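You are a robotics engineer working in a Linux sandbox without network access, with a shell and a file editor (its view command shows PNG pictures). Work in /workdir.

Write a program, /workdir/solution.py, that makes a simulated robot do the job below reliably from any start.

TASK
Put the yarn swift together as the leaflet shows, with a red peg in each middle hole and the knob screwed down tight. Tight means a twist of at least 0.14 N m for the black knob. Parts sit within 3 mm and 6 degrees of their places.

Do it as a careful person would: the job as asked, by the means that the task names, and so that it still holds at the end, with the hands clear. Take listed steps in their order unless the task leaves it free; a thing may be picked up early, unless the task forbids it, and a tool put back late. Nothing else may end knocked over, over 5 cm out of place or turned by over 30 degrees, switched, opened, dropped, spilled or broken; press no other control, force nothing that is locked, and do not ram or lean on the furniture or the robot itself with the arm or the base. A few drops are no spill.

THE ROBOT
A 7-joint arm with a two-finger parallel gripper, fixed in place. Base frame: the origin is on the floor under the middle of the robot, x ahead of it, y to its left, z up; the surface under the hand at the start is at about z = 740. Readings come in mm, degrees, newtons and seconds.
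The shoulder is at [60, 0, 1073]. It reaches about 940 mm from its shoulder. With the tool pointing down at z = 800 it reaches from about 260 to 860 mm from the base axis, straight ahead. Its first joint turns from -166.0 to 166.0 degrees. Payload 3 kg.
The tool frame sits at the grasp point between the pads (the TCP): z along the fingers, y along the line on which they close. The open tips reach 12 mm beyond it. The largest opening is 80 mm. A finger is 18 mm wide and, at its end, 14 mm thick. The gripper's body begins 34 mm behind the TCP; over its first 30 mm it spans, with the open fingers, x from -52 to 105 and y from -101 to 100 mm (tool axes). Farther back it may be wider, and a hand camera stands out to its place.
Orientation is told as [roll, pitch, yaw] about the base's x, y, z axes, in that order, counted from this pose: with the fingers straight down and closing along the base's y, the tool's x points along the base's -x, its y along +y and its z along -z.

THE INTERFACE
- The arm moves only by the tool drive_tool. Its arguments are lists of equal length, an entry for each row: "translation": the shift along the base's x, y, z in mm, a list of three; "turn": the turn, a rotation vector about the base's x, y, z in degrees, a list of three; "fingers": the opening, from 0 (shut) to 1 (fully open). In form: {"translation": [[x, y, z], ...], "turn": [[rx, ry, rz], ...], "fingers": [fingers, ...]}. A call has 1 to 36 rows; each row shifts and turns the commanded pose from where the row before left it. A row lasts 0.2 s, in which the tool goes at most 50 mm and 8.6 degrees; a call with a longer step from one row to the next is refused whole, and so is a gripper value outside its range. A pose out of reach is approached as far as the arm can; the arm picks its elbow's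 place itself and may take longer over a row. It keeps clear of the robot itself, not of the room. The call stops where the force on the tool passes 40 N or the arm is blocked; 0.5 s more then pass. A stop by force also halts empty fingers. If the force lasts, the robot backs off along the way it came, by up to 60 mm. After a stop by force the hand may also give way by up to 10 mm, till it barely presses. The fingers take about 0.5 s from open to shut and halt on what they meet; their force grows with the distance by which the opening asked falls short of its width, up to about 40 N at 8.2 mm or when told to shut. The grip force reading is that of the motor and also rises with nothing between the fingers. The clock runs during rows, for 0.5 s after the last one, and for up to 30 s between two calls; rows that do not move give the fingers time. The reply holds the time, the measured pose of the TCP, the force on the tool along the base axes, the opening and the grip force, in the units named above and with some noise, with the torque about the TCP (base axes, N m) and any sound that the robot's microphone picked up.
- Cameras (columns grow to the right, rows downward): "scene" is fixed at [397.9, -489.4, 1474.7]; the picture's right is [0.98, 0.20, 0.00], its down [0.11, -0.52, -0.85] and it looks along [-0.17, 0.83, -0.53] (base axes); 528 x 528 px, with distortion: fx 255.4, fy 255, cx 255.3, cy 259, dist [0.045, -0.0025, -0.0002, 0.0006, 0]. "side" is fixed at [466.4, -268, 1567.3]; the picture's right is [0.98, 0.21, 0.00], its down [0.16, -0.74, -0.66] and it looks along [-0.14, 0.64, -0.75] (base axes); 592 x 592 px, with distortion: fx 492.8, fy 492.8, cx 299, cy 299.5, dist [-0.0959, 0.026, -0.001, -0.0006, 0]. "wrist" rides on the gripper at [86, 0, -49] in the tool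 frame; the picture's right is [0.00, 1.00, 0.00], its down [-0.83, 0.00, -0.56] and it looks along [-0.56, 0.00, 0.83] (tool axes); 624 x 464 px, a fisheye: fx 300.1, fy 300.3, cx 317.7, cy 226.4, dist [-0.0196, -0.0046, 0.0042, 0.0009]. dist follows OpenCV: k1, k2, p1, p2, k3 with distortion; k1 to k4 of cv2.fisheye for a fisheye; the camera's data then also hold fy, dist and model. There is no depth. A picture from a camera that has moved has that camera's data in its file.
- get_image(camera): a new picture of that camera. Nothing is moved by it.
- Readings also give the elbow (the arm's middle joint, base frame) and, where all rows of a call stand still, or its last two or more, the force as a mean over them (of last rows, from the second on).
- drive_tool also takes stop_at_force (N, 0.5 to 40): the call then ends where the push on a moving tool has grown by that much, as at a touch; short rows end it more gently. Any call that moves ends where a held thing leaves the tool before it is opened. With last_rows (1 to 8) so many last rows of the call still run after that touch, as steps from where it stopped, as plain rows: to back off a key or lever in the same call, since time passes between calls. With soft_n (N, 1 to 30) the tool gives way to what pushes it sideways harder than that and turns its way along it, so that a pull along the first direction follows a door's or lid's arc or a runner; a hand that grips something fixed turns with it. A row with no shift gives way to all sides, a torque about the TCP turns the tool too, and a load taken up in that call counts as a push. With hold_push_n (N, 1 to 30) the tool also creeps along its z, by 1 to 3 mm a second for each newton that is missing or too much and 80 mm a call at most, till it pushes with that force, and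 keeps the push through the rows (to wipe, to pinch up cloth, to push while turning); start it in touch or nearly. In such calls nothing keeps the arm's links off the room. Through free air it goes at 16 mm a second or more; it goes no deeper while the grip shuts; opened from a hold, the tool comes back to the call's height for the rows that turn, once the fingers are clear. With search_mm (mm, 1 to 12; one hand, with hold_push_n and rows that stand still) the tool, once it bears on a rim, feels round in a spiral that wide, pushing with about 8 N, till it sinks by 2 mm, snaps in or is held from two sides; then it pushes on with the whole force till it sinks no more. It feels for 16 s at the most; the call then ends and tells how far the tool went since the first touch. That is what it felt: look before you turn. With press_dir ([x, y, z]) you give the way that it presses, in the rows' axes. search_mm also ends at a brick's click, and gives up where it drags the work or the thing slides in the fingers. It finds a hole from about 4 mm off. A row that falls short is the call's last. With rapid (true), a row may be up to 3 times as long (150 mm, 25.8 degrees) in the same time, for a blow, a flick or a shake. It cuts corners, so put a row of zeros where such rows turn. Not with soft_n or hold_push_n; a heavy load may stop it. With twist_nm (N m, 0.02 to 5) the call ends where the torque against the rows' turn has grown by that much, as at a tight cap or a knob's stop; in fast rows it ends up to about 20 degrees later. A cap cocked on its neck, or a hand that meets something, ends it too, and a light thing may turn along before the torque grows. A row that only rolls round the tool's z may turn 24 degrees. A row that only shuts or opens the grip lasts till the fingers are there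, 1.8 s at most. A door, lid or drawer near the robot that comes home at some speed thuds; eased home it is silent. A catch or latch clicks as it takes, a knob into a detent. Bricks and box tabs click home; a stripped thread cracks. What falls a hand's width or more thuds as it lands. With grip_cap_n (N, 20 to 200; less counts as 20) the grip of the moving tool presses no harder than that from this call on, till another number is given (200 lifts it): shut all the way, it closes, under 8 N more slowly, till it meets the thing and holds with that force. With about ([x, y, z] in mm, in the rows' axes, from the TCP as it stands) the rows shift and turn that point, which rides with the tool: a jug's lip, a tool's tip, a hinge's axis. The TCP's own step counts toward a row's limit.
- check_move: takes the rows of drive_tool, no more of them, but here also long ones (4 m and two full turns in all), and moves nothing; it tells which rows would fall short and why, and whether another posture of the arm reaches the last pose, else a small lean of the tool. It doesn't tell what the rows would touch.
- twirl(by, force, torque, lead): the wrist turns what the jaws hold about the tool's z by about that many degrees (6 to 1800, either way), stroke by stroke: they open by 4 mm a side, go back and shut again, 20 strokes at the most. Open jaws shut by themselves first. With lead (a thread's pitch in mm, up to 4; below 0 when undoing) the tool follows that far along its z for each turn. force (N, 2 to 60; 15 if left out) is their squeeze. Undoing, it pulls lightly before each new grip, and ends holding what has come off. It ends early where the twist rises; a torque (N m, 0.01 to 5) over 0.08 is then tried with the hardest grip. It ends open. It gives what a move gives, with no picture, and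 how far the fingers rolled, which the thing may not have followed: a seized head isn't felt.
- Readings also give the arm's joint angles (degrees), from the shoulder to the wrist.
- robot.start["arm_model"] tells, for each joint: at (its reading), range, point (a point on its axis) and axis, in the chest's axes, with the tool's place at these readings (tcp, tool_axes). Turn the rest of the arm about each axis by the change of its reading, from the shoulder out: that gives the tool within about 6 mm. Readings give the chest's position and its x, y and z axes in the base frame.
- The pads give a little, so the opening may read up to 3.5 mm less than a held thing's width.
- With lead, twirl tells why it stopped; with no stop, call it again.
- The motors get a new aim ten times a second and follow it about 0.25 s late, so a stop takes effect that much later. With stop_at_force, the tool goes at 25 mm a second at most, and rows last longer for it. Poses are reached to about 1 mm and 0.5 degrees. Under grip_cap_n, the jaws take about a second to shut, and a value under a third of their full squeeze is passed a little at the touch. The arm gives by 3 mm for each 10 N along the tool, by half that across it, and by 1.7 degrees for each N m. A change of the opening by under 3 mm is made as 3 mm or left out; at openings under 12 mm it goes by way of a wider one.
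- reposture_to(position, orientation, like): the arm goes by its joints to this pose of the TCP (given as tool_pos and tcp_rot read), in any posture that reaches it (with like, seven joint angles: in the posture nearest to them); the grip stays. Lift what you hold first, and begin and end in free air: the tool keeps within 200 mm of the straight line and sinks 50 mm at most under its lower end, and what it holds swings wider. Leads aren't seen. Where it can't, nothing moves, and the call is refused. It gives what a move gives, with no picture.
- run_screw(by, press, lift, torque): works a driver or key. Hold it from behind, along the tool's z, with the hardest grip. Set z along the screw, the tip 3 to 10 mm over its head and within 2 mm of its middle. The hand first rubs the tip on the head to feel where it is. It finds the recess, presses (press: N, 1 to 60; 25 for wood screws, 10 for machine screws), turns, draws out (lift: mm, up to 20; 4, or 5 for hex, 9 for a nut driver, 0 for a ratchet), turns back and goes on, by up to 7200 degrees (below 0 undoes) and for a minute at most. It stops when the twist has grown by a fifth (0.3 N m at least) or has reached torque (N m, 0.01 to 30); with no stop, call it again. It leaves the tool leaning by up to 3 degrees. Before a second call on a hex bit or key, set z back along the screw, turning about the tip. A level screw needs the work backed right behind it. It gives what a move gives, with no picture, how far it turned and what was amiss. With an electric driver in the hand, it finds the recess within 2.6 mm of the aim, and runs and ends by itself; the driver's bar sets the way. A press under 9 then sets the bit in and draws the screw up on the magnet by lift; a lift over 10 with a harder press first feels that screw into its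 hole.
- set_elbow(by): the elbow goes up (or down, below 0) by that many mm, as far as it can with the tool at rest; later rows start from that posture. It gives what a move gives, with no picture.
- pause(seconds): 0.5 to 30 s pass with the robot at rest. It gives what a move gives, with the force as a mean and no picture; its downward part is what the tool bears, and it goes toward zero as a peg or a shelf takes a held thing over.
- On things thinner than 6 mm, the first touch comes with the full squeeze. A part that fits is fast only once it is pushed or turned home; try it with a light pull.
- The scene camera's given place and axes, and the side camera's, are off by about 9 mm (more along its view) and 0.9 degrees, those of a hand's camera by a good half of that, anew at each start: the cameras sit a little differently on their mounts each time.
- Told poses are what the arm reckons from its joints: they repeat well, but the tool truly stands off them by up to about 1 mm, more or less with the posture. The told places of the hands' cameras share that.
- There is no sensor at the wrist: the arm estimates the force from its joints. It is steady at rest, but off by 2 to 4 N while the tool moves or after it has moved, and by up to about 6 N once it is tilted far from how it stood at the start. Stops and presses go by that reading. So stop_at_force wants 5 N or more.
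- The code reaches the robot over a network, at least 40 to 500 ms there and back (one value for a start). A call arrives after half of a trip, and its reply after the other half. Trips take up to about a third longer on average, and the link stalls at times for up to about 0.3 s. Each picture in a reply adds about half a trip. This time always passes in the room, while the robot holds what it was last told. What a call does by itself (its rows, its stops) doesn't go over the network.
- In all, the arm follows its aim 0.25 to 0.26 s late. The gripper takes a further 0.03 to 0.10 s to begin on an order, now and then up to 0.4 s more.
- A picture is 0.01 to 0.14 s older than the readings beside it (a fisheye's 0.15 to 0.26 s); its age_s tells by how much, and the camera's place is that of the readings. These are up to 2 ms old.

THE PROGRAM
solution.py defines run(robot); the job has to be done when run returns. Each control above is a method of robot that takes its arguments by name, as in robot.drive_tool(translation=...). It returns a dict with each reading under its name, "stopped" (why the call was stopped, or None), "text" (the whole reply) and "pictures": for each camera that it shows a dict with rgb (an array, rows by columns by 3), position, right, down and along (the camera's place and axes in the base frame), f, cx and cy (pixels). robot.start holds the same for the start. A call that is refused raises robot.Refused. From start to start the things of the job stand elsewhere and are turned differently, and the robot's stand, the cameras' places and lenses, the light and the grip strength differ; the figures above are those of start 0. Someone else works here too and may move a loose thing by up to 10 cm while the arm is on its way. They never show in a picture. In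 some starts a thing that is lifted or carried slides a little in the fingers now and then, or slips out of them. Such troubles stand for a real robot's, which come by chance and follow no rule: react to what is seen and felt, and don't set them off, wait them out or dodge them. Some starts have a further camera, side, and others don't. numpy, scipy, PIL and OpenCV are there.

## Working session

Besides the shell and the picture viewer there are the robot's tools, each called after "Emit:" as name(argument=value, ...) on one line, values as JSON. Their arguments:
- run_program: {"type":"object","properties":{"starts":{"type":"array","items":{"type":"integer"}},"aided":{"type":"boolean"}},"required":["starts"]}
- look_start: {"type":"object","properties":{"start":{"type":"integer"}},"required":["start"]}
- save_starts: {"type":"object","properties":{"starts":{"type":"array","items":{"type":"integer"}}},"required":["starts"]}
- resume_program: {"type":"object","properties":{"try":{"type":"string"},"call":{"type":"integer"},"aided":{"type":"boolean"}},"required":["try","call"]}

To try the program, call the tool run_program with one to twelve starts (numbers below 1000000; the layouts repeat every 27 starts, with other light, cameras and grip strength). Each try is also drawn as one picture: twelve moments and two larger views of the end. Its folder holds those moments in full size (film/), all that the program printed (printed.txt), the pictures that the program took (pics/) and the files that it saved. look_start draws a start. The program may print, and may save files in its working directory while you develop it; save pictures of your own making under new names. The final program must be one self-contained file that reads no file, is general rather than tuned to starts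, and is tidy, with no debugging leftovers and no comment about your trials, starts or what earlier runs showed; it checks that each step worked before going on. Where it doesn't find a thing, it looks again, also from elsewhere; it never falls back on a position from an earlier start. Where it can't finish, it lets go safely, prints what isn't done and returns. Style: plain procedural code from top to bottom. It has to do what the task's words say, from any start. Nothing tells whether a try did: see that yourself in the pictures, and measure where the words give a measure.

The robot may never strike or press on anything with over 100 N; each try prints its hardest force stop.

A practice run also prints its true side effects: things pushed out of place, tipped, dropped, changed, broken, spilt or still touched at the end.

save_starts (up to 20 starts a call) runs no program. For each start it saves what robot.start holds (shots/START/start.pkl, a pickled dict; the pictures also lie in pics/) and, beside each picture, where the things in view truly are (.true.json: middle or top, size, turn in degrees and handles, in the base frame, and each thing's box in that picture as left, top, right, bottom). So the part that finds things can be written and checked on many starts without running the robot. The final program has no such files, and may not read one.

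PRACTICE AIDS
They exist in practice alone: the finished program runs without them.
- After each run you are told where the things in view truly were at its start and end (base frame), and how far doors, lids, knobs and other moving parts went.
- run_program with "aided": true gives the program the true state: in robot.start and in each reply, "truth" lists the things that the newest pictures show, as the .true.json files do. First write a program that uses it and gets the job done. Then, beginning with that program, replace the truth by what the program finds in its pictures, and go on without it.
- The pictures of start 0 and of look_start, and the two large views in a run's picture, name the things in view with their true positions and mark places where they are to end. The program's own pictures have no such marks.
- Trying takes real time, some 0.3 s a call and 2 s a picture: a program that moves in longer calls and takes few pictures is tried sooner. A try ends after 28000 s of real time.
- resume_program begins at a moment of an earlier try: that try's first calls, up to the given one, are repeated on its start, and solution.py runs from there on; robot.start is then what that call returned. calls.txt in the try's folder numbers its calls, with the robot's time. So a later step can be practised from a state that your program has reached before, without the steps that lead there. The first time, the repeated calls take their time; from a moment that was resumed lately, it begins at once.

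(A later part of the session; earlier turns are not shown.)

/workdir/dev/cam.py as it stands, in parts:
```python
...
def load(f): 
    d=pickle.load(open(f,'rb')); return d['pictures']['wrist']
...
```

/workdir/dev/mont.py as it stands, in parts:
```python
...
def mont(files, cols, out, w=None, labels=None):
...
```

View /workdir/view/a.png

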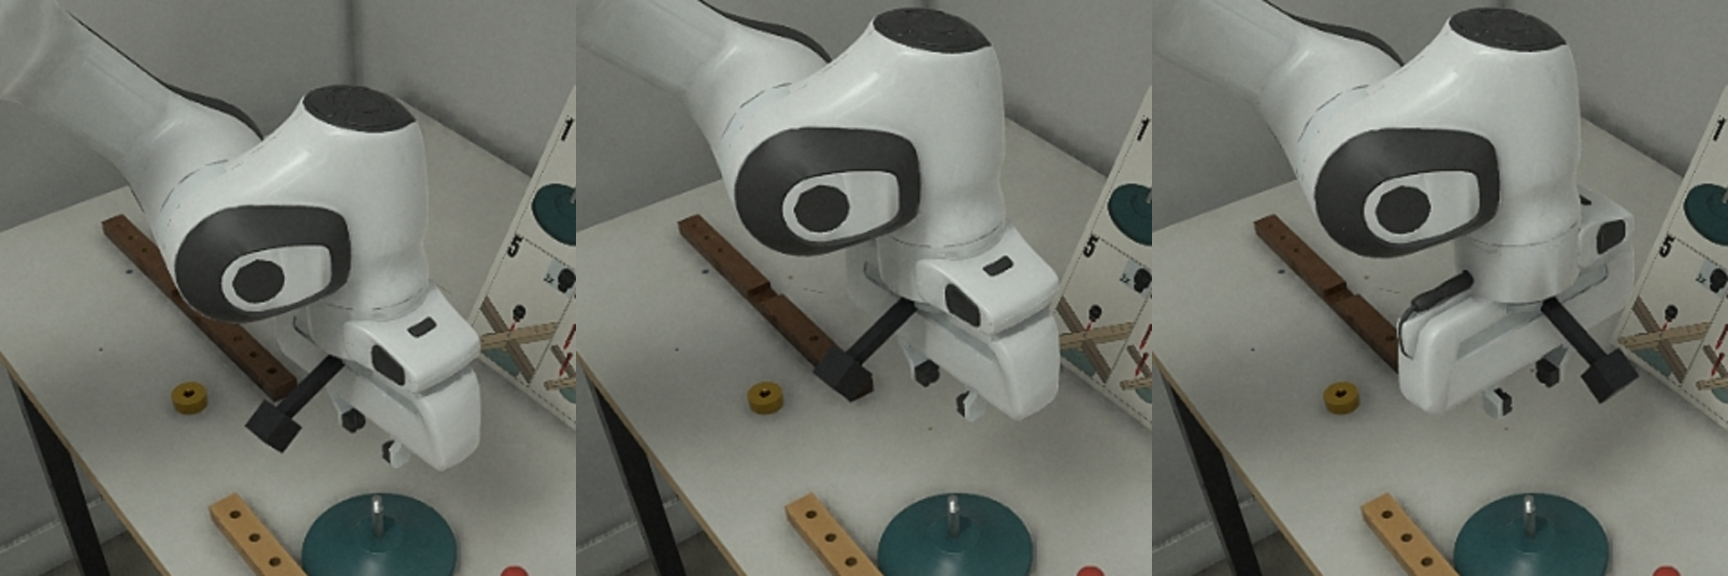

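```bash
cd /workdir; ls; ls dev runs; cat dev/cam.py dev/lib0.py dev/mont.py
```

```text
dev
pics
runs
shots
solution.py
start0
view
dev:
cam.py
collect.py
lib0.py
mont.py
sum.py

runs:
003_start0
004_start0
005_start0
006_start0
007_start0
007_start1
007_start2
008_start27
008_start28
008_start29
008_start30
008_start31
008_start32
008_start33
008_start34
008_start35
009_start36
009_start37
009_start38
009_start39
009_start40
009_start41
009_start42
009_start43
009_start44
010_start45
010_start46
010_start47
010_start48
010_start49
010_start50
010_start51
010_start52
010_start53
011_start16
012_start0
import numpy as np, cv2, pickle
def project(pic,P):
    P=np.asarray(P,float); d=P-pic['position']
    x,y,z=d@pic['right'],d@pic['down'],d@pic['along']
    k=pic['dist']
    if pic['model']=='fisheye':
        r=np.hypot(x,y)+1e-12; t=np.arctan2(r,z); t2=t*t
        s=t*(1+t2*(k[0]+t2*(k[1]+t2*(k[2]+t2*k[3]))))/r
        return np.stack([pic['cx']+pic['f']*x*s,pic['cy']+pic['fy']*y*s],-1)
    x,y=x/z,y/z; r2=x*x+y*y; s=1+r2*(k[0]+r2*(k[1]+r2*k[4]))
    return np.stack([pic['cx']+pic['f']*(x*s+2*k[2]*x*y+k[3]*(r2+2*x*x)),pic['cy']+pic['fy']*(y*s+k[2]*(r2+2*y*y)+2*k[3]*x*y)],-1)
def ray(pic,uv):
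    uv=np.asarray(uv,float); x=(uv[...,0]-pic['cx'])/pic['f']; y=(uv[...,1]-pic['cy'])/pic['fy']; k=pic['dist']
    r=np.hypot(x,y)+1e-12; t=r.copy()
    for _ in range(6):
        t2=t*t; t=r/(1+t2*(k[0]+t2*(k[1]+t2*(k[2]+t2*k[3]))))
    s=np.sin(t)/r
    return (x*s)[...,None]*pic['right']+(y*s)[...,None]*pic['down']+np.cos(t)[...,None]*pic['along']
def onplane(pic,uv,z):
    d=ray(pic,uv); return pic['position']+d*((z-pic['position'][2])/d[...,2])[...,None]
def ortho(pic,c,u,v,w,h,res):
    a=(np.arange(int(w/res))-(int(w/res)-1)/2)*res; b=(np.arange(int(h/res))-(int(h/res)-1)/2)*res
    P=np.array(c,float)+a[None,:,None]*np.array(u)+b[:,None,None]*np.array(v)
    m=project(pic,P).astype(np.float32)
    return cv2.remap(pic['rgb'],m[...,0],m[...,1],cv2.INTER_CUBIC)
def load(f): 
    d=pickle.load(open(f,'rb')); return d['pictures']['wrist']
def grid(im,res,step=10):
    im=im.copy(); h,w=im.shape[:2]
    for k in range(-40,41):
        x=int(round((w-1)/2+k*step/res)); y=int(round((h-1)/2+k*step/res))
        L=14 if k%5==0 else 6
        cv2.line(im,(x,0),(x,L),(0,0,255),1); cv2.line(im,(0,y),(L,y),(0,0,255),1)
    return im
import numpy as np, cv2, pickle, time
from scipy.spatial.transform import Rotation as Rot
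R0=np.diag([-1.,1.,-1.])
def rz(a): return Rot.from_euler('z',a,degrees=True).as_matrix()
def ry(a): return Rot.from_euler('y',a,degrees=True).as_matrix()
def rx(a): return Rot.from_euler('x',a,degrees=True).as_matrix()
class S: pass
def pose(r): return np.array(r['tool_pos'],float), Rot.from_euler('xyz',r['tcp_rot'],degrees=True).as_matrix()@R0
def init(robot):
    S.robot=robot; S.r=robot.start; S.p,S.R=pose(robot.start); S.f=min(1,robot.start['finger_gap']/80); S.n=0; S.log=[]
def brief(r):
    ks=('clock','tool_pos','tcp_rot','wrist_force','wrist_torque','finger_gap','finger_force')
    ex={k:v for k,v in r.items() if k not in ks+('pictures','text','truth','chest position','chest axes','arm_model','elbow','joint angles',"joints allow a turn about the tool's z of") and v is not None}
    return ' '.join(str(r.get(k)).replace(' ','') for k in ks)+(' '+str(ex) if ex else '')
def go(p=None,R=None,f=None,step=40,ang=8,hold=0,show=True,**kw):
    p=S.p if p is None else np.array(p,float); R=S.R if R is None else R
    if f is not None: S.f=f
    d=p-S.p; w=Rot.from_matrix(R@S.R.T).as_rotvec(degrees=True)
    n=max(1,int(np.ceil(np.linalg.norm(d)/step)),int(np.ceil(np.linalg.norm(w)/ang)))
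    rows=[((d/n).tolist(),(w/n).tolist())]*n+[([0,0,0],[0,0,0])]*hold
    while rows:
        c,rows=rows[:36],rows[36:]
        r=S.robot.drive_tool(translation=[a for a,b in c],turn=[b for a,b in c],fingers=[S.f]*len(c),**kw)
        S.r=r
        if r['stopped']: break
    S.p,S.R=p,R
    if r['stopped'] or 'hold_push_n' in kw: S.p,S.R=pose(r)
    if show: print('go',np.round(p,1),brief(r))
    return r
def snap(name,cam='wrist'):
    r=S.robot.get_image(camera=cam)
    pic=r['pictures'][cam]
    S.n+=1
    pickle.dump(dict(r),open(f'x{S.n:02d}_{name}.pkl','wb'))
    return r
def things(r,name): return [t for t in (r['truth']['things'] if isinstance(r['truth'],dict) and 'things' in r['truth'] else r['truth']) if t['name']==name]
def view(target,dist,yaw,pitch=0,lookax=(-0.5622,0,0.827)):
    R=rz(yaw)@ry(pitch)@R0
    cam=np.array(target,float)-R@np.array(lookax)*dist
    return cam-R@np.array([86,0,-49.]),R

def fine(p,R=None,n=3):
    R=S.R if R is None else R
    go(p,R)
    for i in range(n):
        q,Q=pose(S.r); e=np.array(p)-q; w=Rot.from_matrix(R@Q.T).as_rotvec(degrees=True)
        if np.abs(e).max()<0.25 and np.abs(w).max()<0.15: break
        go(S.p+e,Rot.from_rotvec(w,degrees=True).as_matrix()@S.R)
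def tr(name,cam='side',i=0):
    r=snap(name.split()[-1],cam); t=things(r,name); print('  truth',[(x['centre'],x['yaw'],x['tilt']) for x in t]); 
    return (np.array(t[i]['centre']),t[i]['yaw']) if t else (None,None)
def dv(a): a=np.radians(a); return np.array([np.cos(a),np.sin(a),0])
def at(p,z): return np.array([p[0],p[1],z])
import cv2, numpy as np, sys
def mont(files, cols, out, w=None, labels=None):
    ims=[]
    for i,f in enumerate(files):
        im=cv2.imread(f) if isinstance(f,str) else f.copy()
        if im is None: im=np.zeros((100,100,3),np.uint8)
        if w: im=cv2.resize(im,(w,int(im.shape[0]*w/im.shape[1])),interpolation=cv2.INTER_AREA if w<im.shape[1] else cv2.INTER_CUBIC)
        if labels: cv2.putText(im,str(labels[i]),(4,18),0,0.6,(0,0,255),2)
        ims.append(im)
    H=max(i.shape[0] for i in ims); W=max(i.shape[1] for i in ims)
    rows=(len(ims)+cols-1)//cols
    M=np.zeros((rows*H,cols*W,3),np.uint8)
    for i,im in enumerate(ims):
        M[i//cols*H:i//cols*H+im.shape[0], i%cols*W:i%cols*W+im.shape[1]]=im
    cv2.imwrite(out,M)
if __name__=='__main__':
    mont(sys.argv[4:],int(sys.argv[2]),sys.argv[1],int(sys.argv[3]) or None,[f.split('/')[-1][:-4] for f in sys.argv[4:]])
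```

```bash
cd /workdir; cat dev/collect.py; ls runs/008_start27/pics | head -50; python3 -c "
import json
L=json.load(open('runs/008_start27/log.json'))
for s in L: print(s['name'],s['cam'],s['pos'],s['tool_pos'],s['tcp_rot'])
print(json.dumps(L[0]['truth'],indent=0)[:3000])
"; cat runs/008_start27/pics/001_wrist.json
```

```text
import numpy as np, cv2, pickle, time
from scipy.spatial.transform import Rotation as Rot
R0=np.diag([-1.,1.,-1.])
def rz(a): return Rot.from_euler('z',a,degrees=True).as_matrix()
def ry(a): return Rot.from_euler('y',a,degrees=True).as_matrix()
def rx(a): return Rot.from_euler('x',a,degrees=True).as_matrix()
class S: pass
def pose(r): return np.array(r['tool_pos'],float), Rot.from_euler('xyz',r['tcp_rot'],degrees=True).as_matrix()@R0
def init(robot):
    S.robot=robot; S.r=robot.start; S.p,S.R=pose(robot.start); S.f=min(1,robot.start['finger_gap']/80); S.n=0; S.log=[]
def brief(r):
    ks=('clock','tool_pos','tcp_rot','wrist_force','wrist_torque','finger_gap','finger_force')
    ex={k:v for k,v in r.items() if k not in ks+('pictures','text','truth','chest position','chest axes','arm_model','elbow','joint angles',"joints allow a turn about the tool's z of") and v is not None}
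    return ' '.join(str(r.get(k)).replace(' ','') for k in ks)+(' '+str(ex) if ex else '')
def go(p=None,R=None,f=None,step=40,ang=8,hold=0,show=True,**kw):
    p=S.p if p is None else np.array(p,float); R=S.R if R is None else R
    if f is not None: S.f=f
    d=p-S.p; w=Rot.from_matrix(R@S.R.T).as_rotvec(degrees=True)
    n=max(1,int(np.ceil(np.linalg.norm(d)/step)),int(np.ceil(np.linalg.norm(w)/ang)))
    rows=[((d/n).tolist(),(w/n).tolist())]*n+[([0,0,0],[0,0,0])]*hold
    while rows:
        c,rows=rows[:36],rows[36:]
        r=S.robot.drive_tool(translation=[a for a,b in c],turn=[b for a,b in c],fingers=[S.f]*len(c),**kw)
        S.r=r
        if r['stopped']: break
    S.p,S.R=p,R
    if r['stopped'] or 'hold_push_n' in kw: S.p,S.R=pose(r)
    if show: print('go',np.round(p,1),brief(r))
    return r
def snap(name,cam='wrist'):
    r=S.robot.get_image(camera=cam)
    pic=r['pictures'][cam]
    S.n+=1
    pickle.dump(dict(r),open(f'x{S.n:02d}_{name}.pkl','wb'))
    return r
def things(r,name): return [t for t in (r['truth']['things'] if isinstance(r['truth'],dict) and 'things' in r['truth'] else r['truth']) if t['name']==name]
def view(target,dist,yaw,pitch=0,lookax=(-0.5622,0,0.827)):
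    R=rz(yaw)@ry(pitch)@R0
    cam=np.array(target,float)-R@np.array(lookax)*dist
    return cam-R@np.array([86,0,-49.]),R

def fine(p,R=None,n=3):
    R=S.R if R is None else R
    go(p,R)
    for i in range(n):
        q,Q=pose(S.r); e=np.array(p)-q; w=Rot.from_matrix(R@Q.T).as_rotvec(degrees=True)
        if np.abs(e).max()<0.25 and np.abs(w).max()<0.15: break
        go(S.p+e,Rot.from_rotvec(w,degrees=True).as_matrix()@S.R)
def tr(name,cam='side',i=0):
    r=snap(name.split()[-1],cam); t=things(r,name); print('  truth',[(x['centre'],x['yaw'],x['tilt']) for x in t]); 
    return (np.array(t[i]['centre']),t[i]['yaw']) if t else (None,None)
def dv(a): a=np.radians(a); return np.array([np.cos(a),np.sin(a),0])
def at(p,z): return np.array([p[0],p[1],z])
import json
def run(robot):
    init(robot)
    log=[]; known={}
    def note(r):
        for t in r['truth']:
            if t['name']!='red peg': known[t['name']]=t
    def shot(name,cam='wrist'):
        r=robot.get_image(camera=cam); note(r)
        log.append(dict(name=name,cam=cam,truth=r['truth'],pos=[float(x) for x in r['pictures'][cam]['position']],tool_pos=S.r['tool_pos'],tcp_rot=S.r['tcp_rot'],q=S.r['joint angles']))
    def azi(p): return np.degrees(np.arctan2(p[1],p[0]-60))
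    cur=[0.,0.]
    def mv(p,yaw,pitch=0):
        p=np.array(p,float); p0=S.p.copy(); y0,t0=cur
        n=int(max(np.linalg.norm(p-p0)/40,np.hypot(yaw-y0,pitch-t0)/8))+1
        T=[];W=[];R=S.R
        for i in range(1,n+1):
            Rn=rz(y0+(yaw-y0)*i/n)@ry(t0+(pitch-t0)*i/n)@R0
            T.append(((p-p0)/n).tolist()); W.append(Rot.from_matrix(Rn@R.T).as_rotvec(degrees=True).tolist()); R=Rn
        for i in range(0,n,36):
            S.r=robot.drive_tool(translation=T[i:i+36],turn=W[i:i+36],fingers=[1]*len(T[i:i+36]))
            if S.r['stopped']: print(S.r['stopped'])
        S.p,S.R=p,R; cur[:]=yaw,pitch
    def pol(r,a,z): return np.array([60,0,z])+dv(a)*r
    def lim(p,m):
        r=np.hypot(p[0]-60,p[1]); return pol(min(r,m),azi(p),p[2])
    note(robot.start)
    C=lambda n:np.array(known[n]['centre'])
    a0=azi(S.p); mv(pol(470,a0,1150),a0,0); shot('first')
    a=azi(C('swift foot'))
    for d in ((-30,0,30) if a0<a else (30,0,-30)):
        mv(pol(470,a+d,1150),a+d,0); shot('survey')
    shot('scene','scene')
    c=C('pale upper arm'); a=azi(c)
    mv(lim(at(c,1000),700),a)
    for d in (-90,0,90,180):
        mv(lim(at(c,900),700),a+d); shot('cal')
    mv(lim(at(c,900),700),a+90,25); shot('cal')
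    mv(lim(at(c,930),700),a,25); shot('cal')
    if 'peg block' in known:
        c=C('peg block'); a=azi(c); mv(lim(at(c,930),750),a); shot('pegs')
    c=C('swift foot'); a=azi(c); mv(lim(at(c,930),720),a); shot('foot')
    mv(lim(at(c,860),760),a); shot('foot'); mv(lim(at(c,930),720),a)
    for n in ('brass collar','black knob','dark lower arm'):
        c=C(n); a=azi(c); mv(lim(at(c,860),760),a); shot(n.split()[1])
    a=azi(C("swift foot")); mv(pol(620,a,1130),a,0); shot("last")
    json.dump(log,open('log.json','w'))
000_scene.json
000_scene.png
000_side.json
000_side.png
000_wrist.json
000_wrist.png
002_wrist.json
002_wrist.png
004_wrist.json
004_wrist.png
007_wrist.json
007_wrist.png
009_wrist.json
009_wrist.png
010_scene.json
010_scene.png
014_wrist.json
014_wrist.png
016_wrist.json
016_wrist.png
019_wrist.json
019_wrist.png
021_wrist.json
021_wrist.png
024_wrist.json
024_wrist.png
026_wrist.json
026_wrist.png
029_wrist.json
029_wrist.png
031_wrist.json
031_wrist.png
033_wrist.json
033_wrist.png
037_wrist.json
037_wrist.png
039_wrist.json
039_wrist.png
042_wrist.json
042_wrist.png
044_wrist.json
044_wrist.png
first wrist [319.0, 283.0, 1198.9] [377.3, 346.4, 1150.3] [-0.1, -0.2, 47.5]
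survey wrist [407.7, 163.7, 1199.2] [485.7, 200.5, 1149.8] [0.2, 0.2, 25.3]
survey wrist [278.9, 316.1, 1199.3] [327.7, 387.1, 1150.1] [-0.3, 0.1, 55.4]
survey wrist [91.5, 382.4, 1199.2] [98.6, 468.6, 1149.7] [-0.3, 0.0, 85.2]
scene scene [398.7, 647.5, 1469.0] [98.6, 468.6, 1149.7] [-0.3, 0.0, 85.2]
cal wrist [426.9, 275.9, 949.5] [464.6, 199.1, 900.3] [0.2, 0.1, -64.0]
cal wrist [387.2, 160.9, 949.2] [464.4, 199.0, 900.6] [-0.1, -0.1, 26.1]
cal wrist [502.8, 121.3, 949.5] [464.8, 198.9, 900.7] [0.1, -0.1, 116.1]
cal wrist [542.4, 236.7, 949.5] [464.7, 199.1, 900.8] [0.0, -0.1, -153.7]
cal wrist [490.2, 146.8, 981.0] [464.7, 198.7, 900.8] [0.1, 24.8, 115.8]
cal wrist [413.8, 173.0, 1011.1] [464.9, 198.5, 930.8] [0.1, 25.0, 25.9]
pegs wrist [563.0, 278.2, 979.5] [637.8, 319.4, 929.8] [0.1, 0.3, 28.8]
foot wrist [375.7, 457.1, 979.3] [424.6, 527.8, 930.0] [0.0, 0.1, 55.1]
foot wrist [375.6, 456.9, 909.2] [424.5, 527.7, 860.3] [0.0, 0.1, 55.1]
collar wrist [253.6, 348.5, 909.0] [295.3, 423.4, 860.6] [-0.2, -0.3, 60.8]
knob wrist [254.9, 517.0, 908.5] [285.0, 597.8, 859.8] [0.0, 0.0, 69.2]
lower wrist [58.1, 535.7, 908.5] [58.5, 621.9, 860.0] [-0.1, -0.2, 90.3]
last wrist [365.1, 438.9, 1178.9] [413.3, 510.4, 1130.6] [0.2, -0.2, 55.4]
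[
{
"name": "swift foot",
"centre": [
425.0,
527.0,
781.0
],
"size": [
140.0,
140.0,
81.0
],
"yaw": -67.0,
"tilt": 0,
"foot_top_z": [
740.0,
821.0
]
},
{
"name": "brass collar",
"centre": [
296.0,
423.0,
747.0
],
"size": [
36.0,
36.0,
14.0
],
"yaw": 20.0,
"tilt": 0,
"foot_top_z": [
740.0,
754.0
]
},
{
"name": "dark lower arm",
"centre": [
58.0,
621.0,
750.0
],
"size": [
410.0,
30.0,
20.0
],
"yaw": -28.0,
"tilt": 0,
"foot_top_z": [
740.0,
760.0
]
},
{
"name": "pale upper arm",
"centre": [
465.0,
198.0,
750.0
],
"size": [
410.0,
30.0,
20.0
],
"yaw": -38.0,
"tilt": 0,
"foot_top_z": [
740.0,
760.0
]
},
{
"name": "red peg",
"centre": [
563.0,
327.0,
799.0
],
"size": [
22.0,
22.0,
108.0
],
"yaw": -7.0,
"tilt": 0,
"foot_top_z": [
745.0,
853.0
]
},
{
"name": "red peg",
"centre": [
613.0,
321.0,
799.0
],
"size": [
22.0,
22.0,
108.0
],
"yaw": -7.0,
"tilt": 0,
"foot_top_z": [
745.0,
853.0
]
},
{
"name": "red peg",
"centre": [
662.0,
316.0,
799.0
],
"size": [
22.0,
22.0,
108.0
],
"yaw": -7.0,
"tilt": 0,
"foot_top_z": [
745.0,
853.0
]
},
{
"name": "red peg",
"centre": [
712.0,
310.0,
799.0
],
"size": [
22.0,
22.0,
108.0
],
"yaw": -7.0,
"tilt": 0,
"foot_top_z": [
745.0,
853.0
]
},
{
"name": "black knob",
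"centre": [
286.0,
597.0,
755.0
],
"size": [
33.0,
33.0,
30.0
],
"yaw": -119.0,
"tilt": 0,
"foot_top_z": [
740.0,
770.0
]
}
]cat: runs/008_start27/pics/001_wrist.json: No such file or directory
```

```bash
cd /workdir; python3 dev/mont.py view/a.png 4 480 runs/008_start27/pics/*_wrist.png
```

```text
(no output)
```

View /workdir/view/a.png

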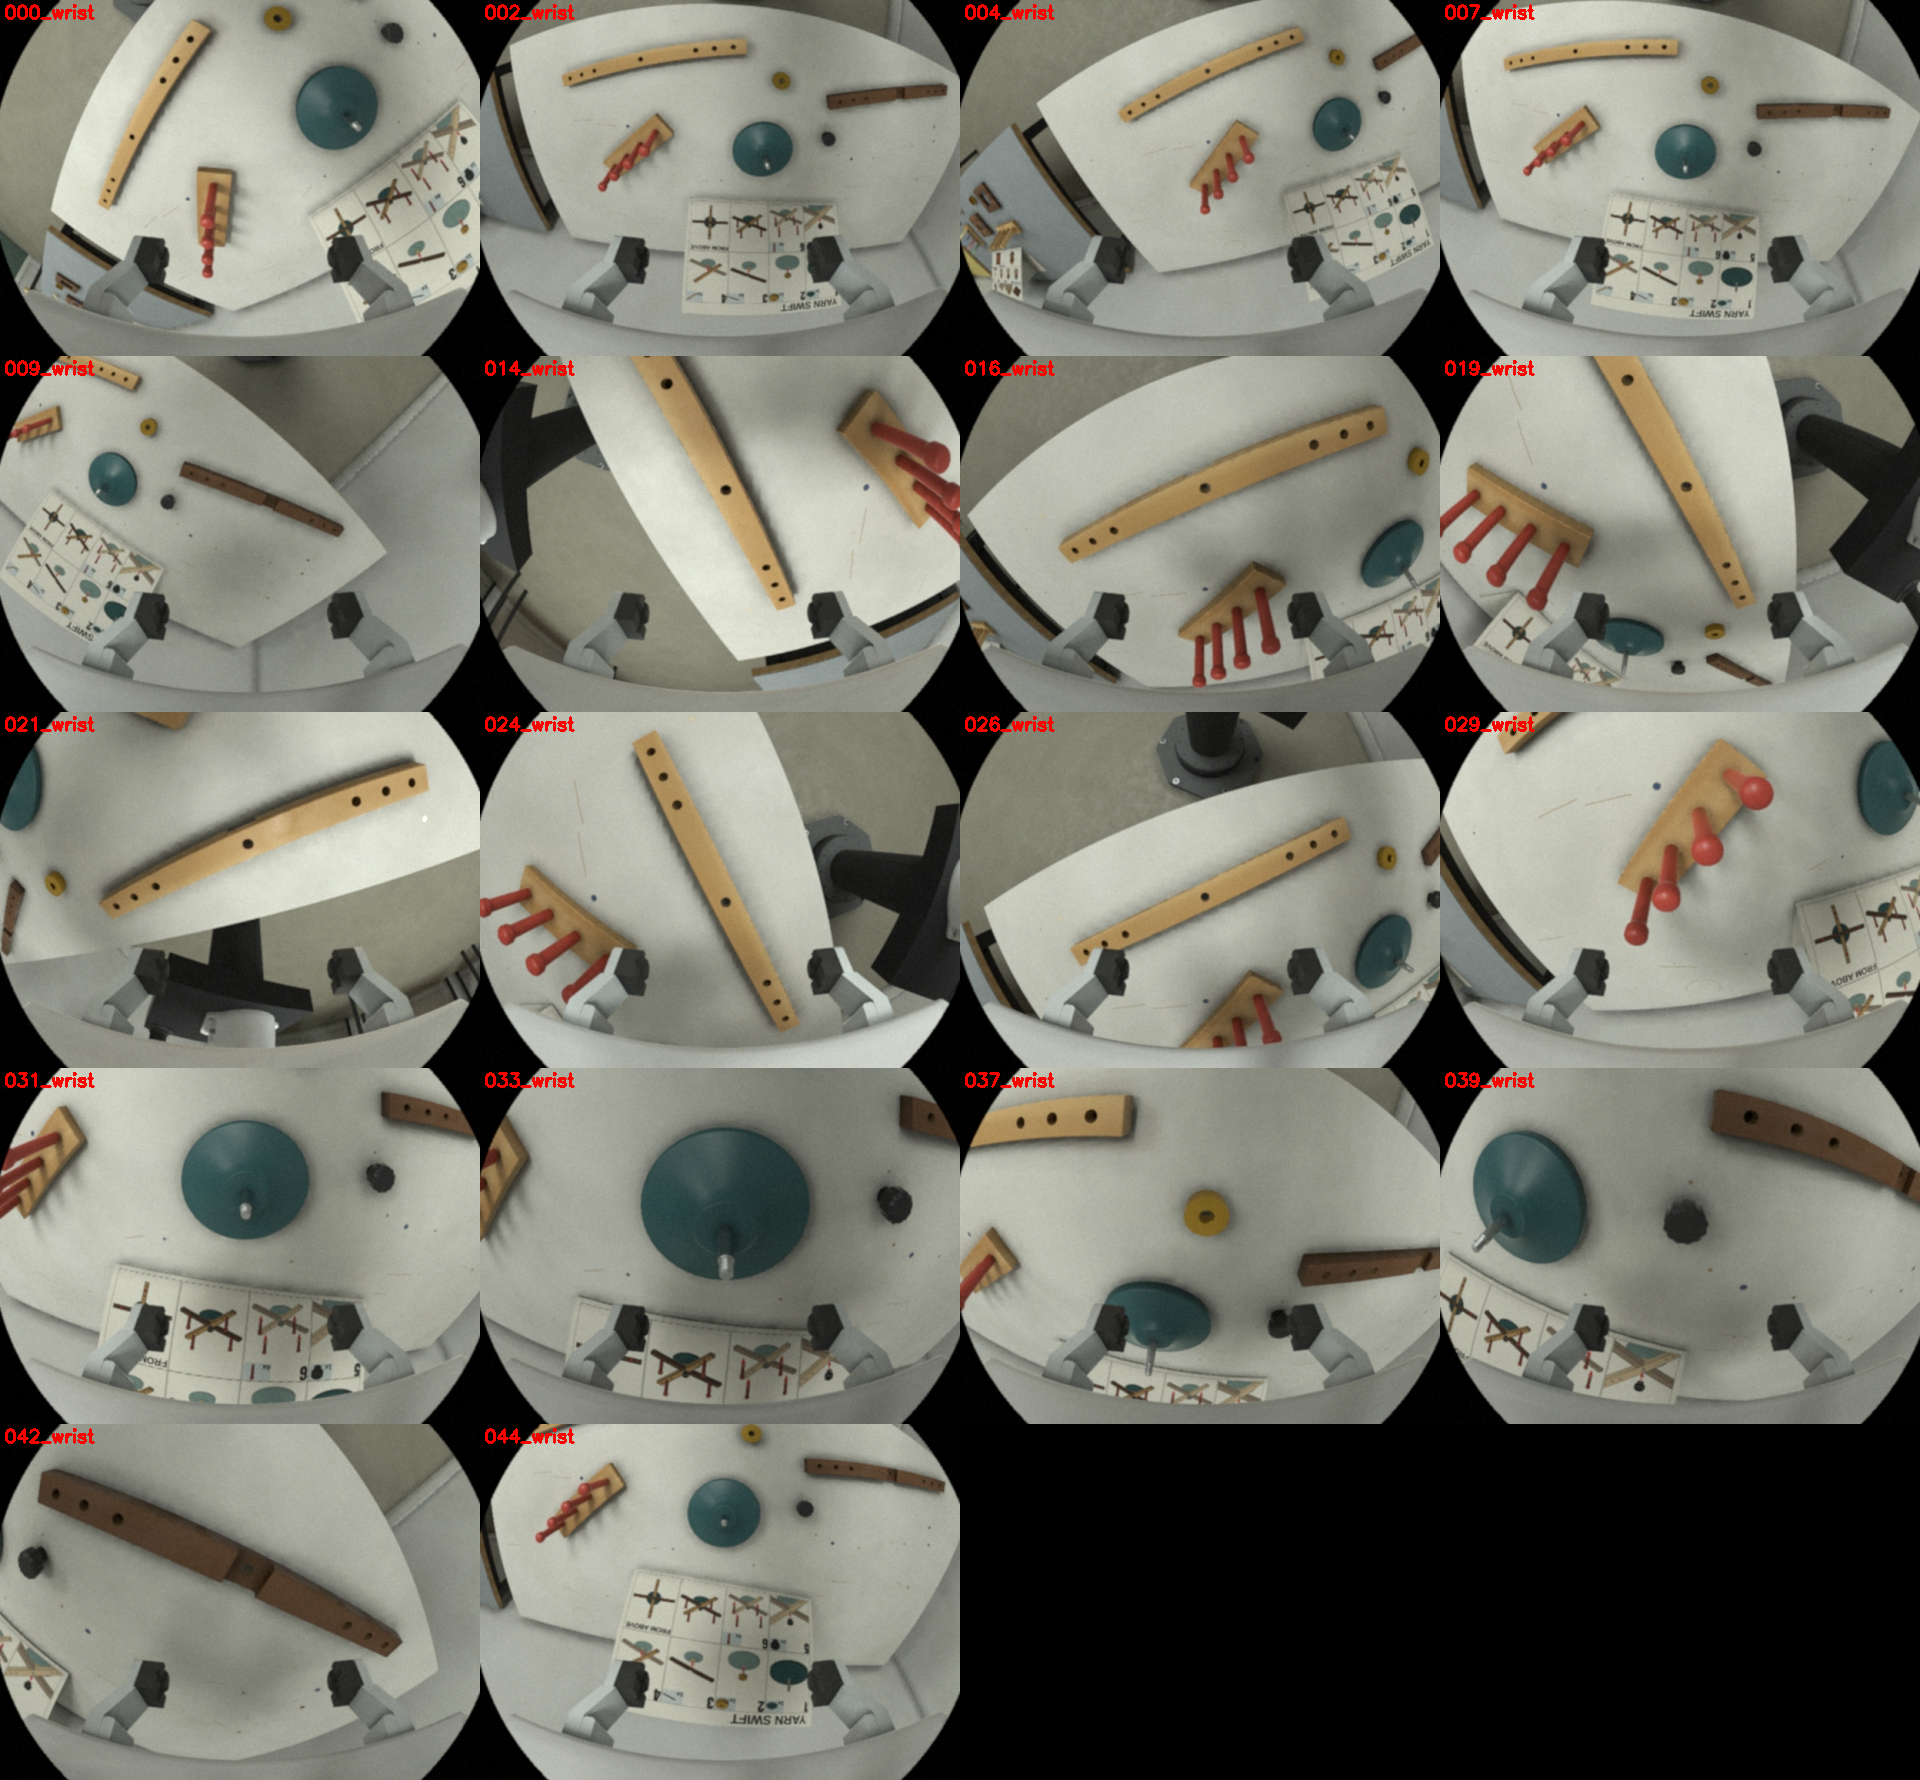

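```bash
cd /workdir; cat > dev/data.py <<'EOF'
import json, glob, numpy as np, cv2, os
def rundir(s):
    return glob.glob(f'/workdir/runs/0[01][089]_start{s}')[0]
def loadpic(f):
    d=json.load(open(f[:-4]+'.json')); p={k:(np.array(v,float) if isinstance(v,list) else v) for k,v in d.items()}
    p['rgb']=cv2.imread(f)[:,:,::-1].copy(); return p
def shots(s):
    d=rundir(s); L=[x for x in json.load(open(d+'/log.json')) if x['cam']=='wrist']
    F=sorted(glob.glob(d+'/pics/*_wrist.png'))[1:]
    assert len(F)==len(L)
    for x,f in zip(L,F): x['file']=f
    return L
def truth0(s):
    T={}
    for f in glob.glob(f'/workdir/shots/{s%27}/pics/*.true.json')+glob.glob(f'/workdir/shots/{s%27}/*.true.json'):
        j=json.load(open(f)); j=j['things'] if isinstance(j,dict) else j
        for t in j:
            key=t['name'] if t['name']!='red peg' else ('red peg',tuple(t['centre']))
            T[key]=t
    return T
EOF
cat runs/008_start27/pics/002_wrist.json; ls shots/0 shots/0/pics; python3 - <<'EOF'
import sys; sys.path.insert(0,'dev')
from data import *
from mont import mont
ims=[]
for s in range(27,54):
    K={}
    for x in shots(s):
        for t in x['truth']:
            key=t['name'] if t['name']!='red peg' else ('red peg',tuple(t['centre']))
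            K.setdefault(key,t)
    im=np.full((360,360,3),255,np.uint8); sc=0.25
    P=lambda p:(int(260-p[1]*sc),int(290-p[0]*sc))
    for r in (300,800): cv2.circle(im,P((60,0)),int(r*sc),(200,200,200),1)
    col={'swift foot':(128,128,0),'brass collar':(0,200,230),'dark lower arm':(20,50,100),'pale upper arm':(120,190,240),'red peg':(0,0,255),'black knob':(0,0,0),'peg block':(150,200,250)}
    for t in K.values():
        c=np.array(t['centre'][:2]); a=np.radians(t['yaw']); u=np.array([np.cos(a),np.sin(a)]); v=np.array([-u[1],u[0]]); w,h=t['size'][:2]
        if t['name'] in('swift foot','brass collar','red peg','black knob'): cv2.circle(im,P(c),int(w/2*sc),col[t['name']],-1)
        else: cv2.polylines(im,[np.array([P(c+u*w/2*i+v*h/2*j) for i,j in((1,1),(1,-1),(-1,-1),(-1,1))])],True,col.get(t['name'],(0,160,0)),2)
        if t['name']=='swift foot': cv2.circle(im,P(c),int(206*sc),(230,200,200),1)
    ims.append(im)
    if s==27: print({t['name'] for t in K.values()})
mont(ims,6,'view/a.png',None,list(range(27)))
EOF
```

```text
{"position": [319.0, 283.0, 1198.9], "right": [-0.7359, 0.677, -0.0017], "down": [0.5581, 0.608, 0.5647], "along": [0.3833, 0.4147, -0.8254], "f": 300.1, "cx": 317.7, "cy": 226.4, "fy": 300.3, "dist": [-0.0196, -0.0046, 0.0042, 0.0009], "model": "fisheye", "age_s": 0.177}shots/0:
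pics
start.pkl

shots/0/pics:
000_scene.json
000_scene.png
000_scene.true.json
000_side.json
000_side.png
000_side.true.json
000_wrist.json
000_wrist.png
000_wrist.true.json
{'black knob', 'peg block', 'red peg', 'brass collar', 'swift foot', 'dark lower arm', 'pale upper arm', 'leaflet'}
```

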